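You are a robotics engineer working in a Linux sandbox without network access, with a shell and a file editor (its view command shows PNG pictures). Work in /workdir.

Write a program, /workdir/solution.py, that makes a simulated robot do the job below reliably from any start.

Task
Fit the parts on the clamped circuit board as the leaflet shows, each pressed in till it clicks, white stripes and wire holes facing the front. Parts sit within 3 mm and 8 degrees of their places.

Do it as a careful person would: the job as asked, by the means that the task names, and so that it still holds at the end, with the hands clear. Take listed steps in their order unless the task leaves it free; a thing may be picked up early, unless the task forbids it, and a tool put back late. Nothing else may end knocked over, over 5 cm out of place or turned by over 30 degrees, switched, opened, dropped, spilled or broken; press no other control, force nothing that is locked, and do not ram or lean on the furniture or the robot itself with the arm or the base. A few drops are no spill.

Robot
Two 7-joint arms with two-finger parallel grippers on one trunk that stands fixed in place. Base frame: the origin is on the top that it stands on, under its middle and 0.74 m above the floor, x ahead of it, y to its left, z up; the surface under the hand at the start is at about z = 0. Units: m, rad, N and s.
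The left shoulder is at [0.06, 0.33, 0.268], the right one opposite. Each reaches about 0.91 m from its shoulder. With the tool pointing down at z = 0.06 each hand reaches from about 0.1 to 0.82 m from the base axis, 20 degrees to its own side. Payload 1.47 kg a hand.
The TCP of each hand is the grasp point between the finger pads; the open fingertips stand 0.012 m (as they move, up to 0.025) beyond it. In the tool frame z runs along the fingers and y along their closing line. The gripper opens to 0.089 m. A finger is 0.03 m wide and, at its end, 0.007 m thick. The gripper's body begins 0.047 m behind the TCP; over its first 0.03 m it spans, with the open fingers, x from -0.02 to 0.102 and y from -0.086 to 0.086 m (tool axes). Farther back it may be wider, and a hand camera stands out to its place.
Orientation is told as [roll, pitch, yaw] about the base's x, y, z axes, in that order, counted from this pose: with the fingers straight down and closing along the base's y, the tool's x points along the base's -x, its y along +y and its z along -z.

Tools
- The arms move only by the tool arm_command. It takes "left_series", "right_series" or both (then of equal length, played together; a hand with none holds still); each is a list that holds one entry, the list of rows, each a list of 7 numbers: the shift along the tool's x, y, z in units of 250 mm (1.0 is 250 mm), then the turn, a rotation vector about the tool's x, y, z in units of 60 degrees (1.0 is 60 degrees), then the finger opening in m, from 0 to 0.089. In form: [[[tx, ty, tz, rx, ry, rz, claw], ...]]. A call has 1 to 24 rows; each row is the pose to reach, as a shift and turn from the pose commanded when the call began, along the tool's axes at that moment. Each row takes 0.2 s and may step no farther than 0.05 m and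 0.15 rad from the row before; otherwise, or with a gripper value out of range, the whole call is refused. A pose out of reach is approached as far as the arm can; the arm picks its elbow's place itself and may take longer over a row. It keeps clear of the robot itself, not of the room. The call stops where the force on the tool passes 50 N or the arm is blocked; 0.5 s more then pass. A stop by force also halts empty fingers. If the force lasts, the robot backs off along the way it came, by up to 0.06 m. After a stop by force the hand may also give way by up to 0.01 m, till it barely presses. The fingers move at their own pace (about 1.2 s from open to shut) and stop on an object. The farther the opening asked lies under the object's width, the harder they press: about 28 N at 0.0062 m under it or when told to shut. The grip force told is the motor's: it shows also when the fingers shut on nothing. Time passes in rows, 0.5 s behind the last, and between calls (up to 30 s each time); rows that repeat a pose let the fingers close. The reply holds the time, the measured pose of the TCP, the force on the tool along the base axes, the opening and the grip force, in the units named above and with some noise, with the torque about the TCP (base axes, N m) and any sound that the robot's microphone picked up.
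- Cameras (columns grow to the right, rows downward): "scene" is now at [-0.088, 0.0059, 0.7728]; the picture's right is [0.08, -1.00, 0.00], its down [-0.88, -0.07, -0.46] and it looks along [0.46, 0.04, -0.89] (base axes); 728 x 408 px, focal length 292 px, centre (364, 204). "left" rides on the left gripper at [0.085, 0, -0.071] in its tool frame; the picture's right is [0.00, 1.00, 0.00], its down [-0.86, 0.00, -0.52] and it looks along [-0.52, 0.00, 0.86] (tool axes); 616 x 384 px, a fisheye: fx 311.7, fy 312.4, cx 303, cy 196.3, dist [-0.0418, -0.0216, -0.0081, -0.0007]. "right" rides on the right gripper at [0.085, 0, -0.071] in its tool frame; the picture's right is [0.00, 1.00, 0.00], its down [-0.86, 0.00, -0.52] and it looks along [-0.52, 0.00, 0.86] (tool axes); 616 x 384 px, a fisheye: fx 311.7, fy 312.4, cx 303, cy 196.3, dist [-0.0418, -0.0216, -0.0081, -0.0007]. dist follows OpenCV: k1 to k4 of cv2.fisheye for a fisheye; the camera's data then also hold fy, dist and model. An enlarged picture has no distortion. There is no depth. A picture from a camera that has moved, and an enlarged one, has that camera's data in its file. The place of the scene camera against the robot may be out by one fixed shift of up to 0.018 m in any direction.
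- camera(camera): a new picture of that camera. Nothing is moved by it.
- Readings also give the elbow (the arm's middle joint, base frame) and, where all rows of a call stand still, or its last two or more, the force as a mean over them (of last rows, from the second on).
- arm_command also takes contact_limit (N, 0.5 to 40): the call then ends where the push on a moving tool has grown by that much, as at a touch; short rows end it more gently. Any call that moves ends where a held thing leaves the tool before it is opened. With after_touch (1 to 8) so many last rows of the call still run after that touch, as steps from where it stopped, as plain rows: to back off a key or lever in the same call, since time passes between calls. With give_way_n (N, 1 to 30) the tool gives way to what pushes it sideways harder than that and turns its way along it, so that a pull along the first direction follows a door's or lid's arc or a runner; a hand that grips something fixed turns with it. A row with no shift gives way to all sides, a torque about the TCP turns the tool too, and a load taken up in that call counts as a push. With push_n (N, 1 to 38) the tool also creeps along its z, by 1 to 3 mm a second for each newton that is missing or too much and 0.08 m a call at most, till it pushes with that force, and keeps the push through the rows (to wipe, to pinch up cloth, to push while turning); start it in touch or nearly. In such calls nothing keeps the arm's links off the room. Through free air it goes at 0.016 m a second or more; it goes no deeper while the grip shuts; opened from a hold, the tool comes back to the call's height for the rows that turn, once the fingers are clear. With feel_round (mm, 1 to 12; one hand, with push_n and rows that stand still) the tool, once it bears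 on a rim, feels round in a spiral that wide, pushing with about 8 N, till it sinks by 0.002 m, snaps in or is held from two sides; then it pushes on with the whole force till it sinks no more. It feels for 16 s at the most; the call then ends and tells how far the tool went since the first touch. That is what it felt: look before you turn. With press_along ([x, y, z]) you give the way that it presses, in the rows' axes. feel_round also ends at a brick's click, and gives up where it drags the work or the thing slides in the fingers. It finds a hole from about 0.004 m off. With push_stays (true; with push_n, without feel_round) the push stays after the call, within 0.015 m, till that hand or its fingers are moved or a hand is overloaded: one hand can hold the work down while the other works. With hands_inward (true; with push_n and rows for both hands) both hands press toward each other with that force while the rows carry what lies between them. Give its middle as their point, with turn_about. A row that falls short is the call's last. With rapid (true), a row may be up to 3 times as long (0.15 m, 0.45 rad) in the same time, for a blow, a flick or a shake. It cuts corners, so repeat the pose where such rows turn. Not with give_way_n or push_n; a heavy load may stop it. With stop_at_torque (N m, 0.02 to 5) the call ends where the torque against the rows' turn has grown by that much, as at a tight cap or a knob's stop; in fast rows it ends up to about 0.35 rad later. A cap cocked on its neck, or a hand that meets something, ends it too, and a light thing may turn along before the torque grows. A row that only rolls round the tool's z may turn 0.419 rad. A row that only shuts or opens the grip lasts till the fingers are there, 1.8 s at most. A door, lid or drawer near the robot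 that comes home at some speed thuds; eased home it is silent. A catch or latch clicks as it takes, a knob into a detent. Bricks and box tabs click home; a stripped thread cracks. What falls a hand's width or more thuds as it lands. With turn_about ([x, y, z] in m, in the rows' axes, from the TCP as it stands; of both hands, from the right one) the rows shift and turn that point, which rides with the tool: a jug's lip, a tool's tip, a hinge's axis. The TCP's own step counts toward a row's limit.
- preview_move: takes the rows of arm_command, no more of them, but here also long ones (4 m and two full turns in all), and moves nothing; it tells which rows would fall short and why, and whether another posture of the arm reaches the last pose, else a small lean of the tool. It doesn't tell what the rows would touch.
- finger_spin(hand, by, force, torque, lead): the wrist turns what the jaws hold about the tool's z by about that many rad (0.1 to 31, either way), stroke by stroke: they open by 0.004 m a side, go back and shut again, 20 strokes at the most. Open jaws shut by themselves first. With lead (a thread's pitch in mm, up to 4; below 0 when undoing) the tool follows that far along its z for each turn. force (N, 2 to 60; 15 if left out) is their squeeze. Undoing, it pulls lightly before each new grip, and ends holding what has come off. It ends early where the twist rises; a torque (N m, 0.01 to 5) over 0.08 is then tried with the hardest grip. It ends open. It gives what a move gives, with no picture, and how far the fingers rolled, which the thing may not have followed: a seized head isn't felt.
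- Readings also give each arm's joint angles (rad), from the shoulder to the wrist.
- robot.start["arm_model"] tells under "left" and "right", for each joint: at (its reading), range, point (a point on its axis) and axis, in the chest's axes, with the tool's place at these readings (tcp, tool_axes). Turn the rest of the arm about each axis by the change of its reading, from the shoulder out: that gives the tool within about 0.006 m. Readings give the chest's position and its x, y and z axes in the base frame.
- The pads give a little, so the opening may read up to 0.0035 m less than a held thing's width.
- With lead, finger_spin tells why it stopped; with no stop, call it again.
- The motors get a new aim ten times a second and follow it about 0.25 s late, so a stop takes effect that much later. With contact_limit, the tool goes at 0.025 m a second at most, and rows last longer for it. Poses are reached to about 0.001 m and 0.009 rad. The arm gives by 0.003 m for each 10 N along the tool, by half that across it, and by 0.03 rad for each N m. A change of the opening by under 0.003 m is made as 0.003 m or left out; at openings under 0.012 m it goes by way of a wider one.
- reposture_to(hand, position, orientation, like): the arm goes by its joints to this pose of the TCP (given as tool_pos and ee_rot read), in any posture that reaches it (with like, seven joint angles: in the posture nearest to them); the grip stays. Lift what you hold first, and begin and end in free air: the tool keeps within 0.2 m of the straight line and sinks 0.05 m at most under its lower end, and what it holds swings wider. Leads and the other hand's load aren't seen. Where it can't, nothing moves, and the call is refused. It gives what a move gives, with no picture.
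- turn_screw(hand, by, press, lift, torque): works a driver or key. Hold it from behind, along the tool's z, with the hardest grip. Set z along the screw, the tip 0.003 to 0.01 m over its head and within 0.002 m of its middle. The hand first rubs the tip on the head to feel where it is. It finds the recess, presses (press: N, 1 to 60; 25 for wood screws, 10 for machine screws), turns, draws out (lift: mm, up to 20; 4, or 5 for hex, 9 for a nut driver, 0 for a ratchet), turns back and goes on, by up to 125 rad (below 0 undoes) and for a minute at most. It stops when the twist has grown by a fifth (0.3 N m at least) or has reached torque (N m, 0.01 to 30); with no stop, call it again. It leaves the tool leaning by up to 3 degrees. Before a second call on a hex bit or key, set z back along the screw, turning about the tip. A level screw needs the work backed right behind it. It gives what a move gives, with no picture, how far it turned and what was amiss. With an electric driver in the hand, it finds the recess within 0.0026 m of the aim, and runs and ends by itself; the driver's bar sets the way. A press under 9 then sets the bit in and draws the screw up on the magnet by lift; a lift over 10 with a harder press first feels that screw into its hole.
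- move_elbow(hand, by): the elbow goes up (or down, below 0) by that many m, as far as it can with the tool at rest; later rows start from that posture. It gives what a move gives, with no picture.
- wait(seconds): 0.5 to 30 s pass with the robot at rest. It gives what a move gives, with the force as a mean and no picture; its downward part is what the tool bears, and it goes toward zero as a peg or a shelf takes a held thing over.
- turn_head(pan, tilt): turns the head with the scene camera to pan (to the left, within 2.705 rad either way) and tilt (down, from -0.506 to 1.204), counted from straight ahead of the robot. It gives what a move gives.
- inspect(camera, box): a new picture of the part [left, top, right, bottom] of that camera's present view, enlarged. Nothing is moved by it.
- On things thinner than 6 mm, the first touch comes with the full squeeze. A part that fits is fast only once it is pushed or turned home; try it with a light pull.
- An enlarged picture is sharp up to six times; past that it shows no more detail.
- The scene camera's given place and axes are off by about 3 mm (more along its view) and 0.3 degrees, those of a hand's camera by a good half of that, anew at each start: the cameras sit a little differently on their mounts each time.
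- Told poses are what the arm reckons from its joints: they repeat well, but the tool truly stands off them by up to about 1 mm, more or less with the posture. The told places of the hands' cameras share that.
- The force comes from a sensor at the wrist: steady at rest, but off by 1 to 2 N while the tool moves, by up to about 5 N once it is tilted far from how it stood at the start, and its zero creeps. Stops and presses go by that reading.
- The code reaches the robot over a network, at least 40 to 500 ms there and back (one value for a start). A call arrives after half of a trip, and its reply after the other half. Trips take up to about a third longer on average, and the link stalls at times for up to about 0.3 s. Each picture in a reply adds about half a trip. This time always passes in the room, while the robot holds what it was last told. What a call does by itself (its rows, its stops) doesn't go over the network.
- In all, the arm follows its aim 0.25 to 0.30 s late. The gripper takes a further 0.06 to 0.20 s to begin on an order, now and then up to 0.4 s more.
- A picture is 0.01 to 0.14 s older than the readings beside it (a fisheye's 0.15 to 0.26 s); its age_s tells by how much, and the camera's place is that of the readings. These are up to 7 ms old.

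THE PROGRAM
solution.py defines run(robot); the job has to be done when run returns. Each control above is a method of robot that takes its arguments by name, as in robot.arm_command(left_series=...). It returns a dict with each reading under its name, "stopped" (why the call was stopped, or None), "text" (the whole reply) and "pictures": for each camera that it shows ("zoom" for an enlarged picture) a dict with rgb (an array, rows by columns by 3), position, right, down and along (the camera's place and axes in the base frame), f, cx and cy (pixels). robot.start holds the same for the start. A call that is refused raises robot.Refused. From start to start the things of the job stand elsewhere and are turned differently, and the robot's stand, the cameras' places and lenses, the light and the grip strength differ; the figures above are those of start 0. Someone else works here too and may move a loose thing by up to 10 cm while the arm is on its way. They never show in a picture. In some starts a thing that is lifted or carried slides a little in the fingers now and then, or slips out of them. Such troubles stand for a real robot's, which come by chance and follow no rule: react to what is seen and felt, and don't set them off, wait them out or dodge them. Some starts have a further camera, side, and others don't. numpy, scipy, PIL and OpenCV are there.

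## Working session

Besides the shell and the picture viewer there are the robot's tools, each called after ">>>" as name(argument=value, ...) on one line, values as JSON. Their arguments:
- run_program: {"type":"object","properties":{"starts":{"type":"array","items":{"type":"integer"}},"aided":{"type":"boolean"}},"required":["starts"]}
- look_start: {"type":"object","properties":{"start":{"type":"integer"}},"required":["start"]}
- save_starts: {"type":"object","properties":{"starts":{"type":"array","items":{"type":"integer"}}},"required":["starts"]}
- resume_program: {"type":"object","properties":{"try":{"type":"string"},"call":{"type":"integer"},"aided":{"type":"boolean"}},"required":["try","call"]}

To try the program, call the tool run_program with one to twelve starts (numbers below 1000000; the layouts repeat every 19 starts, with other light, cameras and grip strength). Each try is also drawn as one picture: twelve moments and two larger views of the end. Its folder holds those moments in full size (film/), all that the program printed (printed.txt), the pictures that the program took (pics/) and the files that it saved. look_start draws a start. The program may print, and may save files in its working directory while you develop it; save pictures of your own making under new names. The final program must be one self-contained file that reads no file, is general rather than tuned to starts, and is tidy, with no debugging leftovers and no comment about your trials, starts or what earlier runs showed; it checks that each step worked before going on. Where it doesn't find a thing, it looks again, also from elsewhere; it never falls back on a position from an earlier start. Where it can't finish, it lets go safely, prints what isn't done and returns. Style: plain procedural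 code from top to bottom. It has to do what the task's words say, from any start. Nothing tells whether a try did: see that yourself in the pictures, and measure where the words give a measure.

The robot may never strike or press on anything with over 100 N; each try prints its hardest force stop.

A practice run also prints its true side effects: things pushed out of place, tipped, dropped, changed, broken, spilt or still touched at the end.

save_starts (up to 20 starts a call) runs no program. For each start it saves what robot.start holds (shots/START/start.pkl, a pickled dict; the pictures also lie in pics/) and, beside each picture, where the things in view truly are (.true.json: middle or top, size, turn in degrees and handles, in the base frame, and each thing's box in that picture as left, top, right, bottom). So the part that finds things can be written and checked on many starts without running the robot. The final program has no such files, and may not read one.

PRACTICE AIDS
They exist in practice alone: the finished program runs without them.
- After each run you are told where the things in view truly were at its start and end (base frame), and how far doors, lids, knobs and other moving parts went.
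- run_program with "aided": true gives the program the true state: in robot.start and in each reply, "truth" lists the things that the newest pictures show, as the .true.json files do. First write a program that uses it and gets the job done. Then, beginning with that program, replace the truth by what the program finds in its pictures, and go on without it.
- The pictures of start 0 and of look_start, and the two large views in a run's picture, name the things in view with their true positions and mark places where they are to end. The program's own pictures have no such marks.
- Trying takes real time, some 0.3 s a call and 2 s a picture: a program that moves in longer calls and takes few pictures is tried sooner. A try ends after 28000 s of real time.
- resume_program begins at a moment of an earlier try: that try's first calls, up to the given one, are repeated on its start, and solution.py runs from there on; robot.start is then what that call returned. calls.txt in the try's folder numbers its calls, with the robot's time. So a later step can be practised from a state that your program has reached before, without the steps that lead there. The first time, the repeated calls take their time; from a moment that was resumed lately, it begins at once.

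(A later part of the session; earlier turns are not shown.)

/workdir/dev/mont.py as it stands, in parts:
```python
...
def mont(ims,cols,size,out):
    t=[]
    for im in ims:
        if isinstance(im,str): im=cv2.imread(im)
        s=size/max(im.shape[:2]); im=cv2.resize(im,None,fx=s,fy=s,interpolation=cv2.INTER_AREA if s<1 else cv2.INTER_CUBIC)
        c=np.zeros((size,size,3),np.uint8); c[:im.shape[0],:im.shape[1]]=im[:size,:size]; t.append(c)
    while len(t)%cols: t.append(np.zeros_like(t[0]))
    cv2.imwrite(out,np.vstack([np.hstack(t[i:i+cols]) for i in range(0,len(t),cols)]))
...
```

>>> run_program(starts=[5,6,7,8,9,11,14,16], aided=true)

```text
start 5: the program ran to its end; ended at 139 s after 90 calls; force stops 0; side effects: none; picture: runs/009_start5/film.png
truly, at the start (base frame, m): mains terminal middle [0.133, 0.23, 0.007], turned -90.0 degrees; film capacitor middle [0.053, -0.22, 0.006], turned -92.0 degrees; ring choke middle [0.361, 0.231, 0.013], turned 32.0 degrees; dimming module middle [0.239, -0.31, 0.008], turned 51.0 degrees; bulk capacitor middle [0.407, 0.314, 0.011], turned -170.0 degrees; bulk capacitor middle [0.135, 0.102, 0.011], turned -9.0 degrees; power transformer middle [0.317, -0.061, 0.019], turned 136.0 degrees; transistor cooler middle [0.413, 0.444, 0.008], turned -151.0 degrees; output capacitor middle [0.393, -0.248, 0.008], turned -109.0 degrees; output capacitor middle [0.41, 0.088, 0.008], turned -173.0 degrees; output terminal middle [0.371, 0.129, 0.007], turned -39.0 degrees; left kitting block middle [0.27, 0.38, 0.006], turned -90.0 degrees; emptied bin middle [0.605, 0.62, 0.038], turned -93.0 degrees; leaflet middle [0.556, 0.166, 0.133], turned -92.0 degrees; right kitting block middle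 [0.27, -0.18, 0.006], turned -90.0 degrees
truly, at the end (base frame, m): mains terminal middle [0.133, 0.23, 0.007], turned -90.0 degrees; film capacitor middle [0.053, -0.22, 0.006], turned -92.0 degrees; ring choke middle [0.361, 0.231, 0.013], turned 32.0 degrees; dimming module middle [0.239, -0.31, 0.008], turned 51.0 degrees; bulk capacitor middle [0.407, 0.314, 0.011], turned -170.0 degrees; bulk capacitor middle [0.135, 0.102, 0.011], turned -9.0 degrees; power transformer middle [0.317, -0.061, 0.019], turned 136.0 degrees; transistor cooler middle [0.413, 0.444, 0.008], turned -151.0 degrees; output capacitor middle [0.393, -0.248, 0.008], turned -109.0 degrees; output capacitor middle [0.41, 0.088, 0.008], turned -173.0 degrees; output terminal middle [0.371, 0.129, 0.007], turned -39.0 degrees; left kitting block middle [0.27, 0.38, 0.006], turned -90.0 degrees
FEW {'name': 'mains terminal', 'centre': [0.133, 0.23, 0.007], 'size': [0.026, 0.014, 0.023], 'yaw': -90.0, 'tilt': 90, 'foot_top_z': [0.0, 0.014]} 0
FEW {'name': 'film capacitor', 'centre': [0.053, -0.22, 0.006], 'size': [0.026, 0.012, 0.026], 'yaw': -92.0, 'tilt': 90, 'foot_top_z': [0.0, 0.012]} 0
refused right [ 1.121  0.133 -0.016  2.108  0.065  0.81  -0.506] [-0.716 -1.699  1.012  3.088  1.018  1.727  2.902] it found no way there; nothing moved
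refused right [ 0.204 -0.785  0.497  2.601  0.541  1.267  1.203] [-0.716 -1.699  1.012  3.088  1.018  1.727  2.902] it found no way there; nothing moved
refused right [-0.262 -1.246  0.759  2.843  0.782  1.499  2.053] [-0.716 -1.699  1.012  3.088  1.018  1.727  2.902] it found no way there; nothing moved
FEW {'name': 'dimming module', 'centre': [0.239, -0.31, 0.008], 'size': [0.022, 0.015, 0.024], 'yaw': 51.0, 'tilt': 90, 'foot_top_z': [0.0, 0.015]} 1

start 6: the program ran to its end; ended at 157 s after 95 calls; force stops 0; side effects: none; picture: runs/009_start6/film.png
truly, at the start (base frame, m): mains terminal middle [0.458, 0.03, 0.007], turned 93.0 degrees; film capacitor middle [0.45, -0.398, 0.006], turned -106.0 degrees; ring choke middle [0.391, 0.4, 0.015], turned -65.0 degrees; dimming module middle [0.28, -0.145, 0.016], turned 73.0 degrees; bulk capacitor middle [0.553, 0.156, 0.011], turned 91.0 degrees; bulk capacitor middle [0.406, 0.119, 0.017], turned 3.0 degrees; power transformer middle [0.471, -0.295, 0.017], turned 55.0 degrees; transistor cooler middle [0.431, 0.2, 0.008], turned 78.0 degrees; output capacitor middle [0.237, -0.386, 0.008], turned -28.0 degrees; output capacitor middle [0.201, -0.248, 0.008], turned -122.0 degrees; output terminal middle [0.188, -0.039, 0.007], turned -146.0 degrees; right kitting block middle [0.32, -0.267, 0.006], turned -87.0 degrees; leaflet middle [0.613, -0.095, 0.133], turned -91.0 degrees; left kitting block middle [0.298, 0.316, 0.006], turned -91.0 degrees
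truly, at the end (base frame, m): mains terminal middle [0.458, 0.03, 0.007], turned 93.0 degrees; film capacitor middle [0.45, -0.398, 0.006], turned -106.0 degrees; ring choke middle [0.391, 0.4, 0.015], turned -65.0 degrees; dimming module middle [0.28, -0.145, 0.016], turned 73.0 degrees; bulk capacitor middle [0.553, 0.156, 0.011], turned 91.0 degrees; bulk capacitor middle [0.406, 0.119, 0.017], turned 3.0 degrees; power transformer middle [0.471, -0.295, 0.017], turned 55.0 degrees; transistor cooler middle [0.431, 0.2, 0.008], turned 78.0 degrees; output capacitor middle [0.237, -0.386, 0.008], turned -28.0 degrees; output capacitor middle [0.201, -0.248, 0.008], turned -122.0 degrees; output terminal middle [0.188, -0.039, 0.007], turned -146.0 degrees
refused right [ 0.293 -1.192 -0.459  2.847 -0.429  1.452  0.468] [-1.383 -1.6    0.66   2.827  0.69   1.847  2.805] it found no way there; nothing moved
refused right [-0.557 -1.401  0.106  2.838  0.138  1.649  1.623] [-1.383 -1.6    0.66   2.827  0.69   1.847  2.805] it found no way there; nothing moved
refused right [-0.557 -1.401  0.106  2.838  0.138  1.649  1.623] [-0.97  -1.501  0.383  2.833  0.414  1.748  2.214] it found no way there; nothing moved
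FEW {'name': 'output capacitor', 'centre': [0.201, -0.248, 0.008], 'size': [0.016, 0.016, 0.031], 'yaw': -122.0, 'tilt': 90, 'foot_top_z': [0.0, 0.016]} 0

start 7: the program ran to its end; ended at 128 s after 83 calls; force stops 0; side effects: none; picture: runs/009_start7/film.png
truly, at the start (base frame, m): mains terminal middle [0.515, 0.052, 0.007], turned 114.0 degrees; film capacitor middle [0.239, -0.099, 0.006], turned 158.0 degrees; ring choke middle [0.154, 0.255, 0.009], turned -69.0 degrees; dimming module middle [0.164, -0.227, 0.008], turned 146.0 degrees; bulk capacitor middle [0.225, 0.302, 0.011], turned 45.0 degrees; bulk capacitor middle [0.461, 0.23, 0.027], turned -44.0 degrees; power transformer middle [0.627, -0.298, 0.017], turned 38.0 degrees; transistor cooler middle [0.532, 0.253, 0.008], turned 90.0 degrees; output capacitor middle [0.212, -0.189, 0.008], turned -75.0 degrees; output capacitor middle [0.306, -0.221, 0.008], turned 57.0 degrees; output terminal middle [0.49, -0.402, 0.007], turned 84.0 degrees; left kitting block middle [0.37, 0.23, 0.006], turned -90.0 degrees; right kitting block middle [0.359, -0.326, 0.006], turned -89.0 degrees; board carton middle [0.71, -0.55, 0.06], turned -86.0 degrees; leaflet middle [0.656, -0.018, 0.133], turned -87.0 degrees
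truly, at the end (base frame, m): mains terminal middle [0.515, 0.052, 0.007], turned 114.0 degrees; film capacitor middle [0.239, -0.099, 0.006], turned 158.0 degrees; ring choke middle [0.154, 0.255, 0.009], turned -69.0 degrees; dimming module middle [0.164, -0.227, 0.008], turned 146.0 degrees; bulk capacitor middle [0.225, 0.302, 0.011], turned 45.0 degrees; bulk capacitor middle [0.461, 0.23, 0.027], turned -44.0 degrees; power transformer middle [0.627, -0.298, 0.017], turned 38.0 degrees; transistor cooler middle [0.532, 0.253, 0.008], turned 90.0 degrees; output capacitor middle [0.212, -0.189, 0.008], turned -75.0 degrees; output capacitor middle [0.306, -0.221, 0.008], turned 57.0 degrees; output terminal middle [0.49, -0.402, 0.007], turned 84.0 degrees
FEW {'name': 'ring choke', 'centre': [0.154, 0.255, 0.009], 'size': [0.028, 0.02, 0.034], 'yaw': -69.0, 'tilt': 98, 'foot_top_z': [-0.003, 0.021]} 0
FEW {'name': 'bulk capacitor', 'centre': [0.225, 0.302, 0.011], 'size': [0.022, 0.022, 0.041], 'yaw': 45.0, 'tilt': 90, 'foot_top_z': [0.0, 0.022]} 0
FEW {'name': 'dimming module', 'centre': [0.164, -0.227, 0.008], 'size': [0.022, 0.015, 0.024], 'yaw': 146.0, 'tilt': 90, 'foot_top_z': [0.0, 0.015]} 0

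start 8: the program ran to its end; ended at 185 s after 98 calls; force stops 0; side effects: none; picture: runs/009_start8/film.png
truly, at the start (base frame, m): mains terminal middle [0.461, -0.039, 0.009], turned -76.0 degrees; film capacitor middle [0.482, -0.21, 0.006], turned 62.0 degrees; ring choke middle [0.261, 0.077, 0.009], turned 45.0 degrees; dimming module middle [0.144, -0.215, 0.008], turned 111.0 degrees; bulk capacitor middle [0.471, 0.352, 0.011], turned 40.0 degrees; bulk capacitor middle [0.37, 0.326, 0.014], turned 59.0 degrees; power transformer middle [0.268, -0.206, 0.017], turned -180.0 degrees; transistor cooler middle [0.556, 0.187, 0.008], turned -25.0 degrees; output capacitor middle [0.218, -0.206, 0.008], turned -97.0 degrees; output capacitor middle [0.289, -0.055, 0.008], turned 158.0 degrees; output terminal middle [0.47, 0.007, 0.007], turned 100.0 degrees; leaflet middle [0.62, -0.074, 0.133], turned -89.0 degrees; left kitting block middle [0.335, 0.236, 0.006], turned -97.0 degrees; right kitting block middle [0.37, -0.33, 0.006], turned -90.0 degrees; emptied bin middle [0.705, 0.47, 0.038], turned -93.0 degrees
truly, at the end (base frame, m): mains terminal middle [0.461, -0.039, 0.009], turned -76.0 degrees; film capacitor middle [0.482, -0.21, 0.006], turned 62.0 degrees; ring choke middle [0.261, 0.077, 0.009], turned 45.0 degrees; dimming module middle [0.144, -0.215, 0.008], turned 111.0 degrees; bulk capacitor middle [0.471, 0.352, 0.011], turned 40.0 degrees; bulk capacitor middle [0.37, 0.326, 0.014], turned 59.0 degrees; power transformer middle [0.268, -0.206, 0.017], turned -180.0 degrees; transistor cooler middle [0.556, 0.187, 0.008], turned -25.0 degrees; output capacitor middle [0.218, -0.206, 0.008],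 turned -97.0 degrees; output capacitor middle [0.289, -0.055, 0.008], turned 158.0 degrees; output terminal middle [0.47, 0.007, 0.007], turned 100.0 degrees
FEW {'name': 'dimming module', 'centre': [0.144, -0.215, 0.008], 'size': [0.022, 0.015, 0.024], 'yaw': 111.0, 'tilt': 90, 'foot_top_z': [0.0, 0.015]} 0
refused right [ 0.646 -0.827  0.028  3.072  0.024  0.892 -0.016] [-0.272 -1.64   1.07   3.023  1.081  1.696  2.851] it found no way there; nothing moved
refused right [ 0.195 -1.229  0.546  3.049  0.546  1.288  1.424] [-0.272 -1.64   1.07   3.023  1.081  1.696  2.851] it found no way there; nothing moved
refused right [ 0.195 -1.229  0.546  3.049  0.546  1.288  1.424] [-0.038 -1.435  0.808  3.036  0.813  1.492  2.138] it found no way there; nothing moved

start 9: the program ran to its end; ended at 155 s after 94 calls; force stops 0; side effects: none; picture: runs/009_start9/film.png
truly, at the start (base frame, m): mains terminal middle [0.386, 0.36, 0.007], turned 147.0 degrees; film capacitor middle [0.264, -0.084, 0.006], turned 112.0 degrees; ring choke middle [0.453, 0.107, 0.013], turned 97.0 degrees; dimming module middle [0.486, -0.153, 0.008], turned 120.0 degrees; bulk capacitor middle [0.081, 0.227, 0.011], turned -2.0 degrees; bulk capacitor middle [0.464, -0.015, 0.016], turned -19.0 degrees; power transformer middle [0.566, -0.425, 0.017], turned -71.0 degrees; transistor cooler middle [0.568, 0.264, 0.008], turned -117.0 degrees; output capacitor middle [0.391, -0.417, 0.008], turned -176.0 degrees; output capacitor middle [0.5, -0.11, 0.008], turned -169.0 degrees; output terminal middle [0.528, -0.261, 0.007], turned -63.0 degrees; right kitting block middle [0.37, -0.33, 0.006], turned -90.0 degrees; left kitting block middle [0.37, 0.23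, 0.006], turned -90.0 degrees; leaflet middle [0.638, 0.005, 0.133], turned -91.0 degrees
truly, at the end (base frame, m): mains terminal middle [0.386, 0.36, 0.007], turned 147.0 degrees; film capacitor middle [0.264, -0.084, 0.006], turned 112.0 degrees; ring choke middle [0.453, 0.107, 0.013], turned 97.0 degrees; dimming module middle [0.486, -0.153, 0.008], turned 120.0 degrees; bulk capacitor middle [0.081, 0.227, 0.011], turned -2.0 degrees; bulk capacitor middle [0.464, -0.015, 0.016], turned -19.0 degrees; power transformer middle [0.566, -0.425, 0.017], turned -71.0 degrees; transistor cooler middle [0.568, 0.264, 0.008], turned -117.0 degrees; output capacitor middle [0.391, -0.417, 0.008], turned -176.0 degrees; output capacitor middle [0.5, -0.11, 0.008], turned -169.0 degrees; output terminal middle [0.528, -0.261, 0.007], turned -63.0 degrees
FEW {'name': 'bulk capacitor', 'centre': [0.081, 0.227, 0.011], 'size': [0.022, 0.022, 0.041], 'yaw': -2.0, 'tilt': 90, 'foot_top_z': [0.0, 0.022]} 0

start 11: the program ran to its end; ended at 145 s after 99 calls; force stops 0; side effects: none; picture: runs/009_start11/film.png
truly, at the start (base frame, m): mains terminal middle [0.134, 0.18, 0.007], turned -98.0 degrees; film capacitor middle [0.279, -0.37, 0.02], turned -43.0 degrees; ring choke middle [0.39, 0.0, 0.015], turned -4.0 degrees; dimming module middle [0.235, -0.078, 0.008], turned -35.0 degrees; bulk capacitor middle [0.461, 0.033, 0.011], turned -28.0 degrees; bulk capacitor middle [0.18, 0.075, 0.011], turned 138.0 degrees; power transformer middle [0.446, -0.588, 0.017], turned 72.0 degrees; transistor cooler middle [0.346, 0.013, 0.011], turned -73.0 degrees; output capacitor middle [0.399, -0.291, 0.016], turned 174.0 degrees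; output capacitor middle [0.248, -0.31, 0.008], turned -118.0 degrees; output terminal middle [0.244, -0.187, 0.007], turned 24.0 degrees; leaflet middle [0.627, -0.091, 0.133], turned -87.0 degrees; left kitting block middle [0.37, 0.13, 0.006], turned -90.0 degrees; right kitting block middle [0.382, -0.444, 0.006], turned -88.0 degrees
truly, at the end (base frame, m): mains terminal middle [0.134, 0.18, 0.007], turned -98.0 degrees; film capacitor middle [0.279, -0.37, 0.02], turned -43.0 degrees; ring choke middle [0.39, 0.0, 0.015], turned -4.0 degrees; dimming module middle [0.235, -0.078, 0.008], turned -35.0 degrees; bulk capacitor middle [0.461, 0.033, 0.011], turned -28.0 degrees; bulk capacitor middle [0.18, 0.075, 0.011], turned 138.0 degrees; power transformer middle [0.446, -0.588, 0.017], turned 72.0 degrees; transistor cooler middle [0.346, 0.013, 0.011], turned -73.0 degrees; output capacitor middle [0.399, -0.291, 0.016], turned 174.0 degrees; output capacitor middle [0.248, -0.31, 0.008], turned -118.0 degrees; output terminal middle [0.244, -0.187, 0.007], turned 24.0 degrees; right kitting block middle [0.382, -0.444, 0.006], turned -88.0 degrees
FEW {'name': 'mains terminal', 'centre': [0.134, 0.18, 0.007], 'size': [0.026, 0.014, 0.023], 'yaw': -98.0, 'tilt': 90, 'foot_top_z': [0.0, 0.014]} 0
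refused right [-0.592 -1.054  0.759  2.801  0.677  1.3    1.381] [-0.77  -1.67   1.038  3.06   1.046  1.711  2.878] it found no way there; nothing moved
refused right [-0.651 -1.333  0.885  2.936  0.845  1.473  2.154] [-0.77  -1.67   1.038  3.06   1.046  1.711  2.878] it found no way there; nothing moved
refused right [-0.651 -1.333  0.885  2.936  0.845  1.473  2.154] [-0.71  -1.501  0.961  2.998  0.946  1.592  2.516] it found no way there; nothing moved
refused right [ 1.005 -1.691 -1.049  3.054 -1.059  1.737 -2.862] [ 1.019 -1.448 -0.64   2.922 -0.649  1.622 -2.586] it found no way there; nothing moved
refused right [ 1.047 -1.616 -0.859  2.985 -0.88   1.723 -2.695] [ 1.019 -1.448 -0.64   2.922 -0.649  1.622 -2.586] it found no way there; nothing moved
refused right [ 1.059 -1.552 -0.757  2.951 -0.78   1.691 -2.618] [ 1.019 -1.448 -0.64   2.922 -0.649  1.622 -2.586] it found no way there; nothing moved

start 14: the program ran to its end; ended at 145 s after 98 calls; force stops 0; side effects: none; picture: runs/009_start14/film.png
truly, at the start (base frame, m): mains terminal middle [0.459, 0.027, 0.007], turned 168.0 degrees; film capacitor middle [0.469, -0.323, 0.006], turned -26.0 degrees; ring choke middle [0.389, 0.019, 0.013], turned -159.0 degrees; dimming module middle [0.413, -0.348, 0.012], turned -179.0 degrees; bulk capacitor middle [0.312, 0.284, 0.011], turned -118.0 degrees; bulk capacitor middle [0.095, 0.163, 0.011], turned -52.0 degrees; power transformer middle [0.212, -0.207, 0.017], turned 26.0 degrees; transistor cooler middle [0.248, -0.099, 0.008], turned 95.0 degrees; output capacitor middle [0.242, -0.327, 0.008], turned -95.0 degrees; output capacitor middle [0.408, -0.568, 0.008], turned -23.0 degrees; output terminal middle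 [0.199, -0.464, 0.007], turned 132.0 degrees; right kitting block middle [0.37, -0.432, 0.006], turned -90.0 degrees; leaflet middle [0.617, -0.144, 0.133], turned -93.0 degrees; left kitting block middle [0.37, 0.13, 0.006], turned -90.0 degrees; board carton middle [0.71, -0.65, 0.06], turned -86.0 degrees
truly, at the end (base frame, m): mains terminal middle [0.459, 0.027, 0.007], turned 168.0 degrees; film capacitor middle [0.469, -0.323, 0.006], turned -26.0 degrees; ring choke middle [0.389, 0.019, 0.013], turned -159.0 degrees; dimming module middle [0.413, -0.348, 0.012], turned -179.0 degrees; bulk capacitor middle [0.312, 0.284, 0.011], turned -118.0 degrees; bulk capacitor middle [0.095, 0.163, 0.011], turned -52.0 degrees; power transformer middle [0.212, -0.207, 0.017], turned 26.0 degrees; transistor cooler middle [0.248, -0.099, 0.008], turned 95.0 degrees; output capacitor middle [0.242, -0.327, 0.008], turned -95.0 degrees; output capacitor middle [0.408, -0.568, 0.008], turned -23.0 degrees; output terminal middle [0.199, -0.464, 0.007], turned 132.0 degrees; right kitting block middle [0.37, -0.432, 0.006], turned -90.0 degrees
FEW {'name': 'bulk capacitor', 'centre': [0.095, 0.163, 0.011], 'size': [0.022, 0.022, 0.041], 'yaw': -52.0, 'tilt': 90, 'foot_top_z': [0.0, 0.022]} 0
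refused right [ 0.113 -1.255  0.374  2.786  0.368  1.569  1.414] [-0.23  -1.652  1.057  3.04   1.066  1.702  2.863] it found no way there; nothing moved
refused right [ 0.113 -1.255  0.374  2.786  0.368  1.569  1.414] [-0.059 -1.453  0.715  2.913  0.717  1.635  2.138] it found no way there; nothing moved
refused right [ 0.044 -1.347  0.539  2.85   0.534  1.593  1.787] [-0.059 -1.453  0.715  2.913  0.717  1.635  2.138] it found no way there; nothing moved
refused right [ 0.517 -1.168 -0.393  2.859 -0.361  1.424  0.389] [-1.051 -1.608  0.648  2.834  0.678  1.852  2.808] it found no way there; nothing moved
refused right [-0.283 -1.393  0.133  2.845  0.168  1.642  1.583] [-1.051 -1.608  0.648  2.834  0.678  1.852  2.808] it found no way there; nothing moved
refused right [-0.283 -1.393  0.133  2.845  0.168  1.642  1.583] [-0.667 -1.501  0.39   2.839  0.423  1.747  2.195] it found no way there; nothing moved

start 16: the program ran to its end; ended at 166 s after 98 calls; force stops 0; side effects: none; picture: runs/009_start16/film.png
truly, at the start (base frame, m): mains terminal middle [0.501, 0.263, 0.007], turned -28.0 degrees; film capacitor middle [0.334, -0.454, 0.006], turned -79.0 degrees; ring choke middle [0.081, 0.21, 0.009], turned -53.0 degrees; dimming module middle [0.113, -0.178, 0.008], turned -104.0 degrees; bulk capacitor middle [0.095, 0.148, 0.011], turned -102.0 degrees; bulk capacitor middle [0.152, 0.179, 0.011], turned -164.0 degrees; power transformer middle [0.436, -0.195, 0.019], turned 33.0 degrees; transistor cooler middle [0.427, -0.066, 0.008], turned -119.0 degrees; output capacitor middle [0.301, -0.36, 0.008], turned -85.0 degrees; output capacitor middle [0.455, -0.27, 0.008], turned 89.0 degrees; output terminal middle [0.186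, -0.411, 0.007], turned 80.0 degrees; leaflet middle [0.606, -0.021, 0.133], turned -82.0 degrees; right kitting block middle [0.343, -0.279, 0.006], turned -98.0 degrees; left kitting block middle [0.32, 0.28, 0.006], turned -90.0 degrees
truly, at the end (base frame, m): mains terminal middle [0.501, 0.263, 0.007], turned -28.0 degrees; film capacitor middle [0.334, -0.454, 0.006], turned -79.0 degrees; ring choke middle [0.081, 0.21, 0.009], turned -53.0 degrees; dimming module middle [0.113, -0.178, 0.008], turned -104.0 degrees; bulk capacitor middle [0.095, 0.148, 0.011], turned -102.0 degrees; bulk capacitor middle [0.152, 0.179, 0.011], turned -164.0 degrees; power transformer middle [0.436, -0.195, 0.019], turned 33.0 degrees; transistor cooler middle [0.427, -0.066, 0.008], turned -119.0 degrees; output capacitor middle [0.301, -0.36, 0.008], turned -85.0 degrees; output capacitor middle [0.455, -0.27, 0.008], turned 89.0 degrees; output terminal middle [0.186, -0.411, 0.007], turned 80.0 degrees
FEW {'name': 'ring choke', 'centre': [0.081, 0.21, 0.009], 'size': [0.028, 0.02, 0.034], 'yaw': -53.0, 'tilt': 98, 'foot_top_z': [-0.003, 0.021]} 0
refused left [ 0.941 -1.129  0.347  2.854  0.319  1.403 -0.344] [ 0.304 -1.6    0.659  2.827  0.689  1.847  2.805] it found no way there; nothing moved
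refused left [ 0.621 -1.37   0.506  2.841  0.504  1.627  1.234] [ 0.304 -1.6    0.659  2.827  0.689  1.847  2.805] it found no way there; nothing moved
refused left [ 0.621 -1.37   0.506  2.841  0.504  1.627  1.234] [ 0.463 -1.485  0.582  2.834  0.597  1.737  2.019] it found no way there; nothing moved
refused left [ 1.168 -1.431  0.019  2.756  0.016  1.792 -0.033] [-0.029 -1.62   0.631  2.843  0.662  1.859  2.812] it found no way there; nothing moved
refused left [ 1.168 -1.431  0.019  2.756  0.016  1.792 -0.033] [ 0.569 -1.526  0.325  2.8    0.339  1.826  1.389] it found no way there; nothing moved
refused left [ 0.841 -1.482  0.183  2.775  0.187  1.815  0.66 ] [ 0.569 -1.526  0.325  2.8    0.339  1.826  1.389] it found no way there; nothing moved
FEW {'name': 'bulk capacitor', 'centre': [0.152, 0.179, 0.011], 'size': [0.022, 0.022, 0.041], 'yaw': -164.0, 'tilt': 90, 'foot_top_z': [0.0, 0.022]} 1
FEW {'name': 'dimming module', 'centre': [0.113, -0.178, 0.008], 'size': [0.022, 0.015, 0.024], 'yaw': -104.0, 'tilt': 90, 'foot_top_z': [0.0, 0.015]} 0
FEW {'name': 'output terminal', 'centre': [0.186, -0.411, 0.007], 'size': [0.018, 0.014, 0.023], 'yaw': 80.0, 'tilt': 90, 'foot_top_z': [0.0, 0.014]} 0
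```

```bash
cd /workdir && cat > dev/data.py <<'E'
import pickle,glob,cv2,numpy as np
def load(run):
    D=pickle.load(open(f'/workdir/runs/{run}/data.pkl','rb'))
    for v in D: v['rgb']=cv2.imdecode(v['rgb'],1); v['run']=run
    return D
RUNS=sorted(p.split('/')[-2] for p in glob.glob('/workdir/runs/009_*/data.pkl'))
E
python3 - <<'E'
import sys; sys.path.insert(0,'dev')
from data import *; from mont import mont
print(RUNS)
D=load('009_start11')
print([v['tag'] for v in D])
mont([v['rgb'][...,::-1] for v in D if v['tag']=='handsurvey'],3,520,'pics/m.png')
E
```

```text
['009_start11', '009_start14', '009_start16', '009_start5', '009_start6', '009_start7', '009_start8', '009_start9']
['wide', 'survey', 'survey', 'survey', 'survey', 'handsurvey', 'handsurvey', 'handsurvey', 'handsurvey', 'handsurvey', 'handsurvey', 'board', 'fingers', 'board', 'fingers', 'part', 'part', 'part', 'part', 'part', 'part', 'board', 'fingers', 'board', 'fingers', 'part', 'part', 'part', 'part', 'part', 'part', 'part', 'part', 'part', 'part', 'part', 'part', 'part', 'part']
```

View /workdir/pics/m.png

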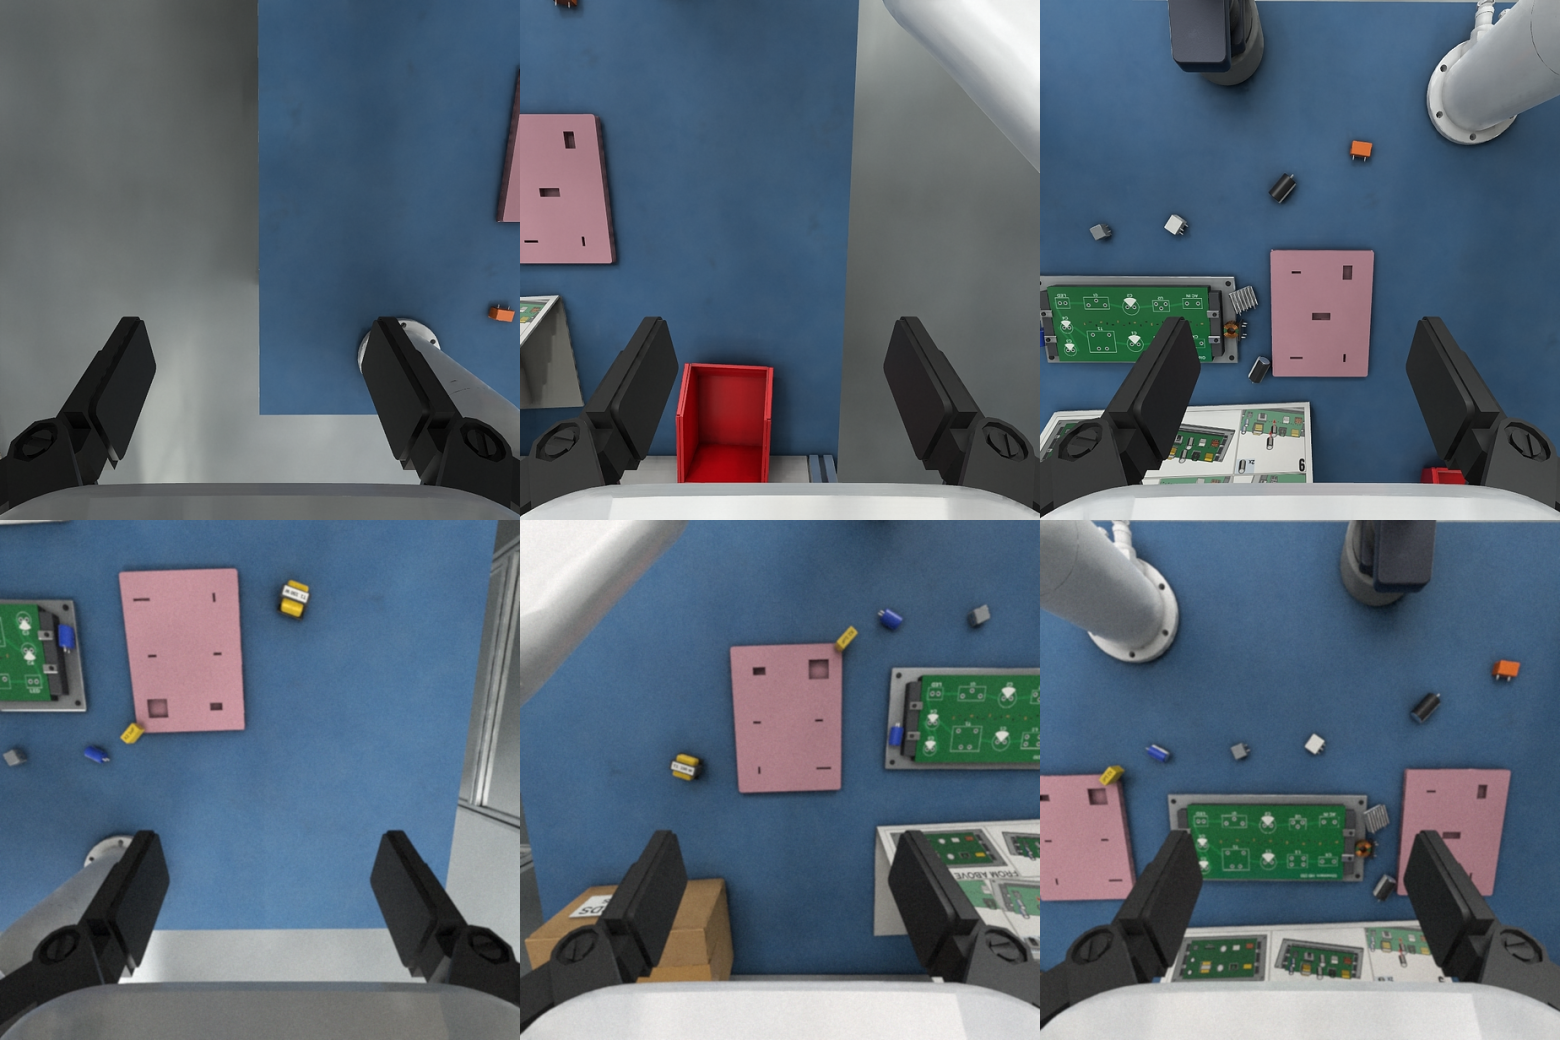

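```bash
cd /workdir && python3 - <<'E'
import sys; sys.path.insert(0,'dev')
from data import *; from mont import mont
ims=[]
for r in RUNS:
    for v in load(r):
        if v['tag']!='part': continue
        t=v['truth']
        odd=(t.get('tilt',0) not in(90,98) or t['foot_top_z'][0]>0.002) and not(t['name'][:5]=='power' and t.get('tilt',0)==0)
        if odd or (r=='009_start11' and t['name'][:5]=='trans'):
            im=v['rgb'][...,::-1].copy(); cv2.putText(im,f"{r[9:]} {t['name'][:6]} {t.get('tilt',0)}",(5,40),0,1.3,(0,255,255),3); ims.append(im)
print(len(ims)); mont(ims,7,250,'pics/m.png')
E
```

```text
32
```

View /workdir/pics/m.png

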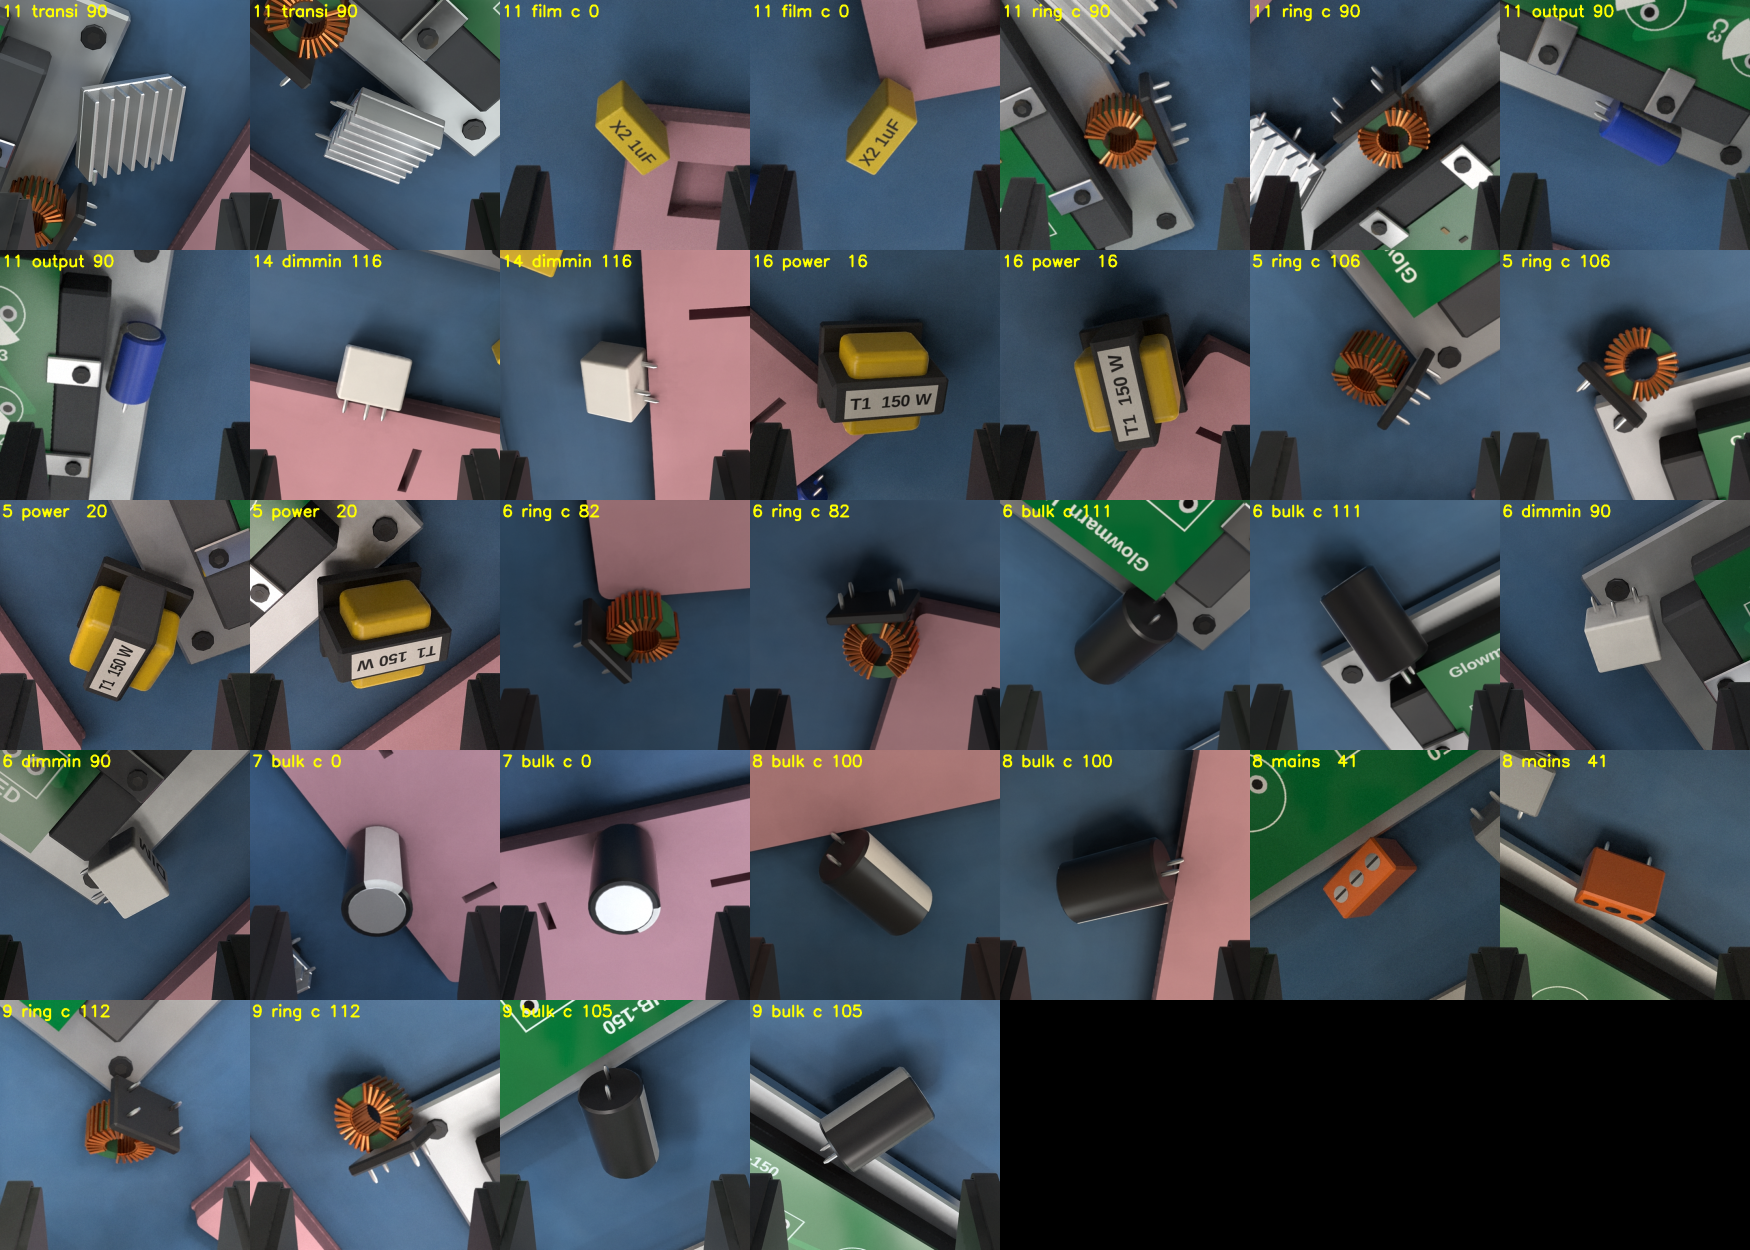

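```bash
cd /workdir && cat > dev/showkind.py <<'E'
import sys; sys.path.insert(0,'dev')
from data import *; from mont import mont
ims=[]
for name in sys.argv[3:]:
    L=[v for r in RUNS for v in load(r) if v['tag']=='part' and v['truth']['name'].startswith(name)]
    for v in L[:int(sys.argv[1])]:
        im=v['rgb'][108:508,108:508,::-1]; g=np.clip((im/255.)**0.75*255,0,255).astype(np.uint8); ims.append(g)
mont(ims,int(sys.argv[2]),1750//int(sys.argv[2]),'pics/m.png')
E
python3 dev/showkind.py 10 5 transis ring
```

```text
(no output)
```

View /workdir/pics/m.png

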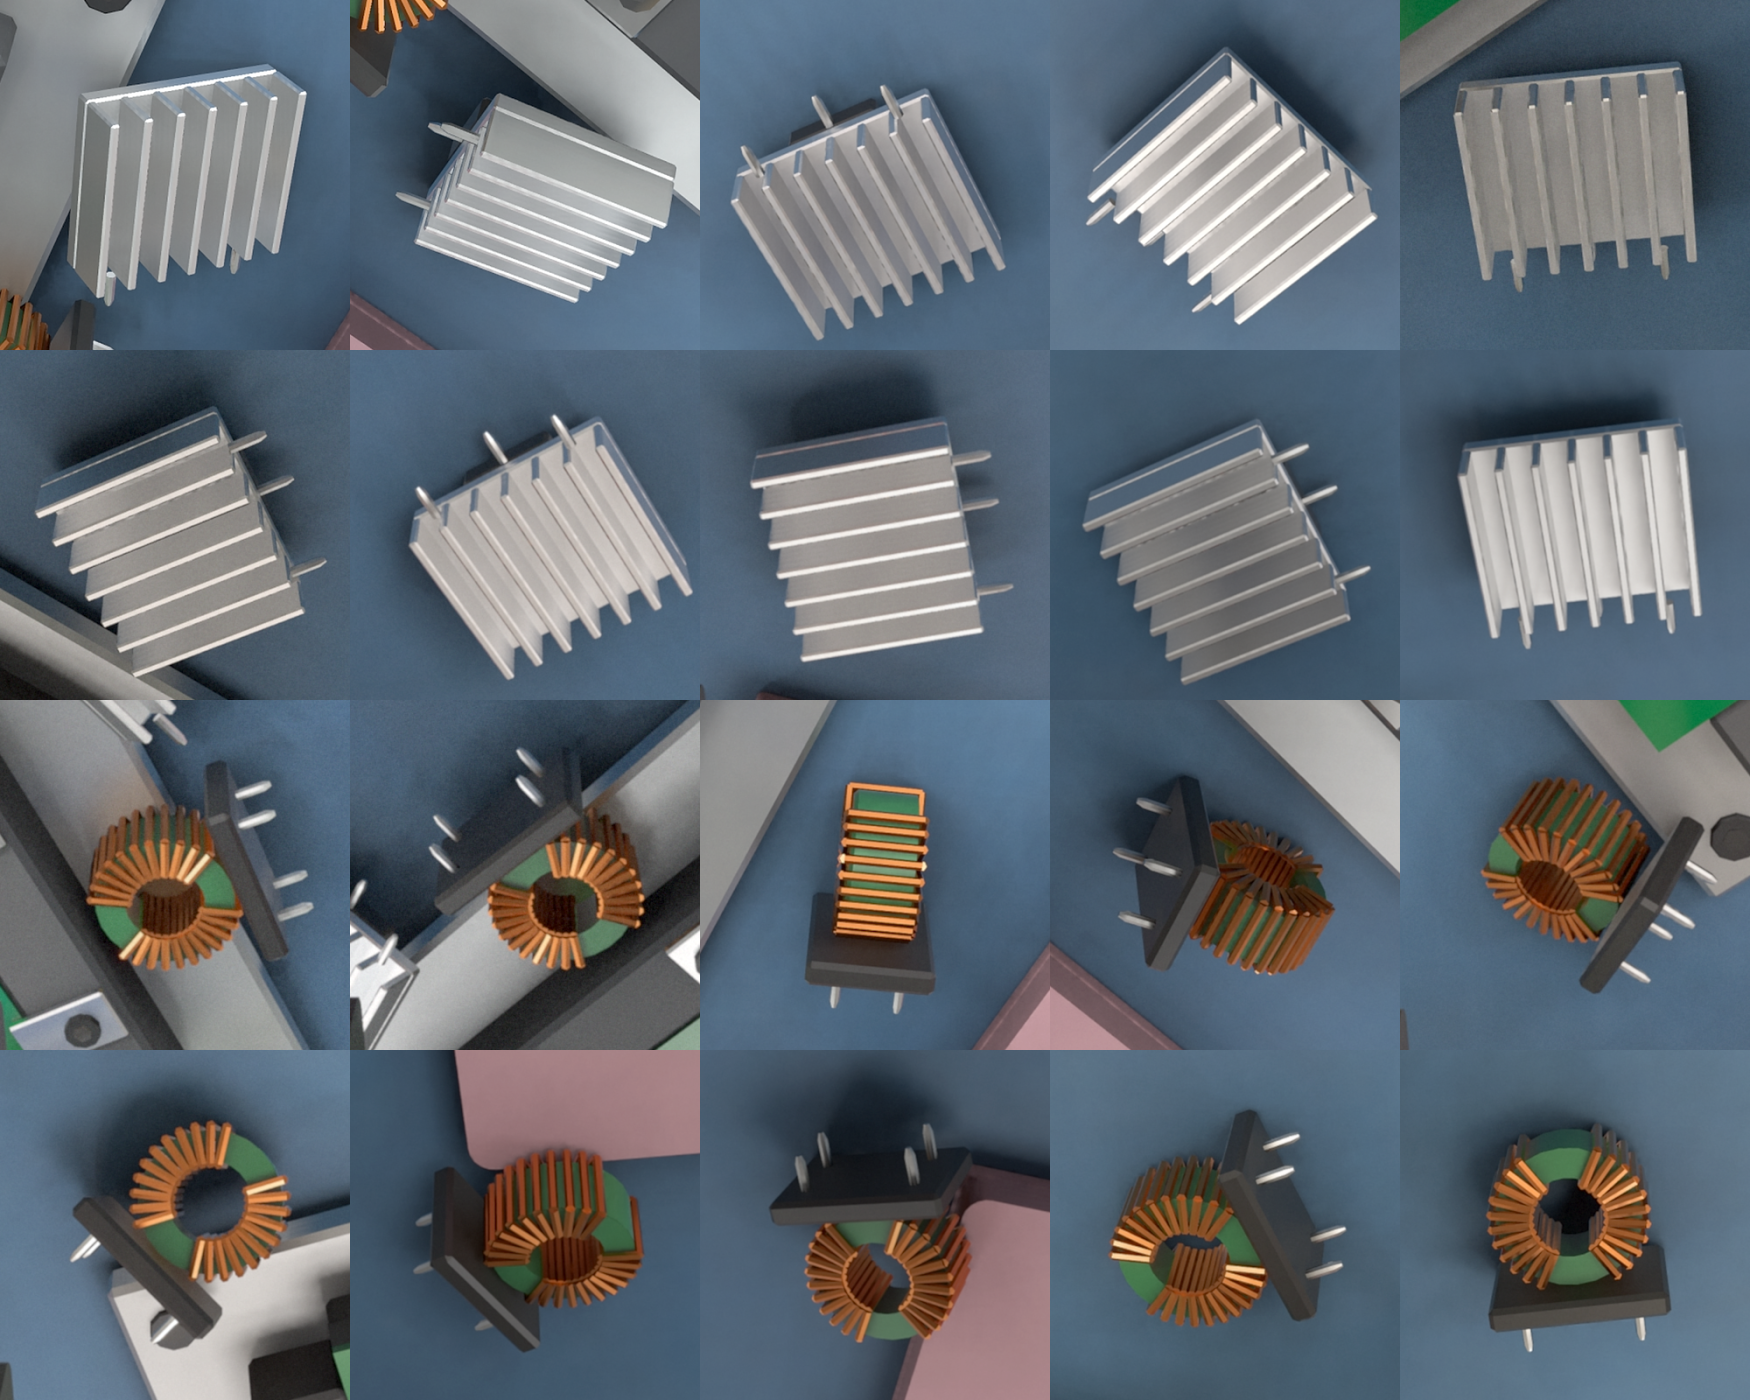

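```bash
cd /workdir && python3 - <<'E'
import sys; sys.path.insert(0,'dev')
from data import *; from mont import mont
ims=[]
A=[v for r in RUNS for v in load(r) if v['tag']=='part']
for name in ('power','mains','output t','dimm','film','output c'):
    L=[v for v in A if v['truth']['name'].startswith(name)]
    for v in L[-7:]:
        c=200 if name=='power' else 150
        im=v['rgb'][308-c:308+c,308-c:308+c,::-1]; ims.append(np.clip((im/255.)**0.75*255,0,255).astype(np.uint8))
mont(ims,7,250,'pics/m.png')
E
```

```text
(no output)
```

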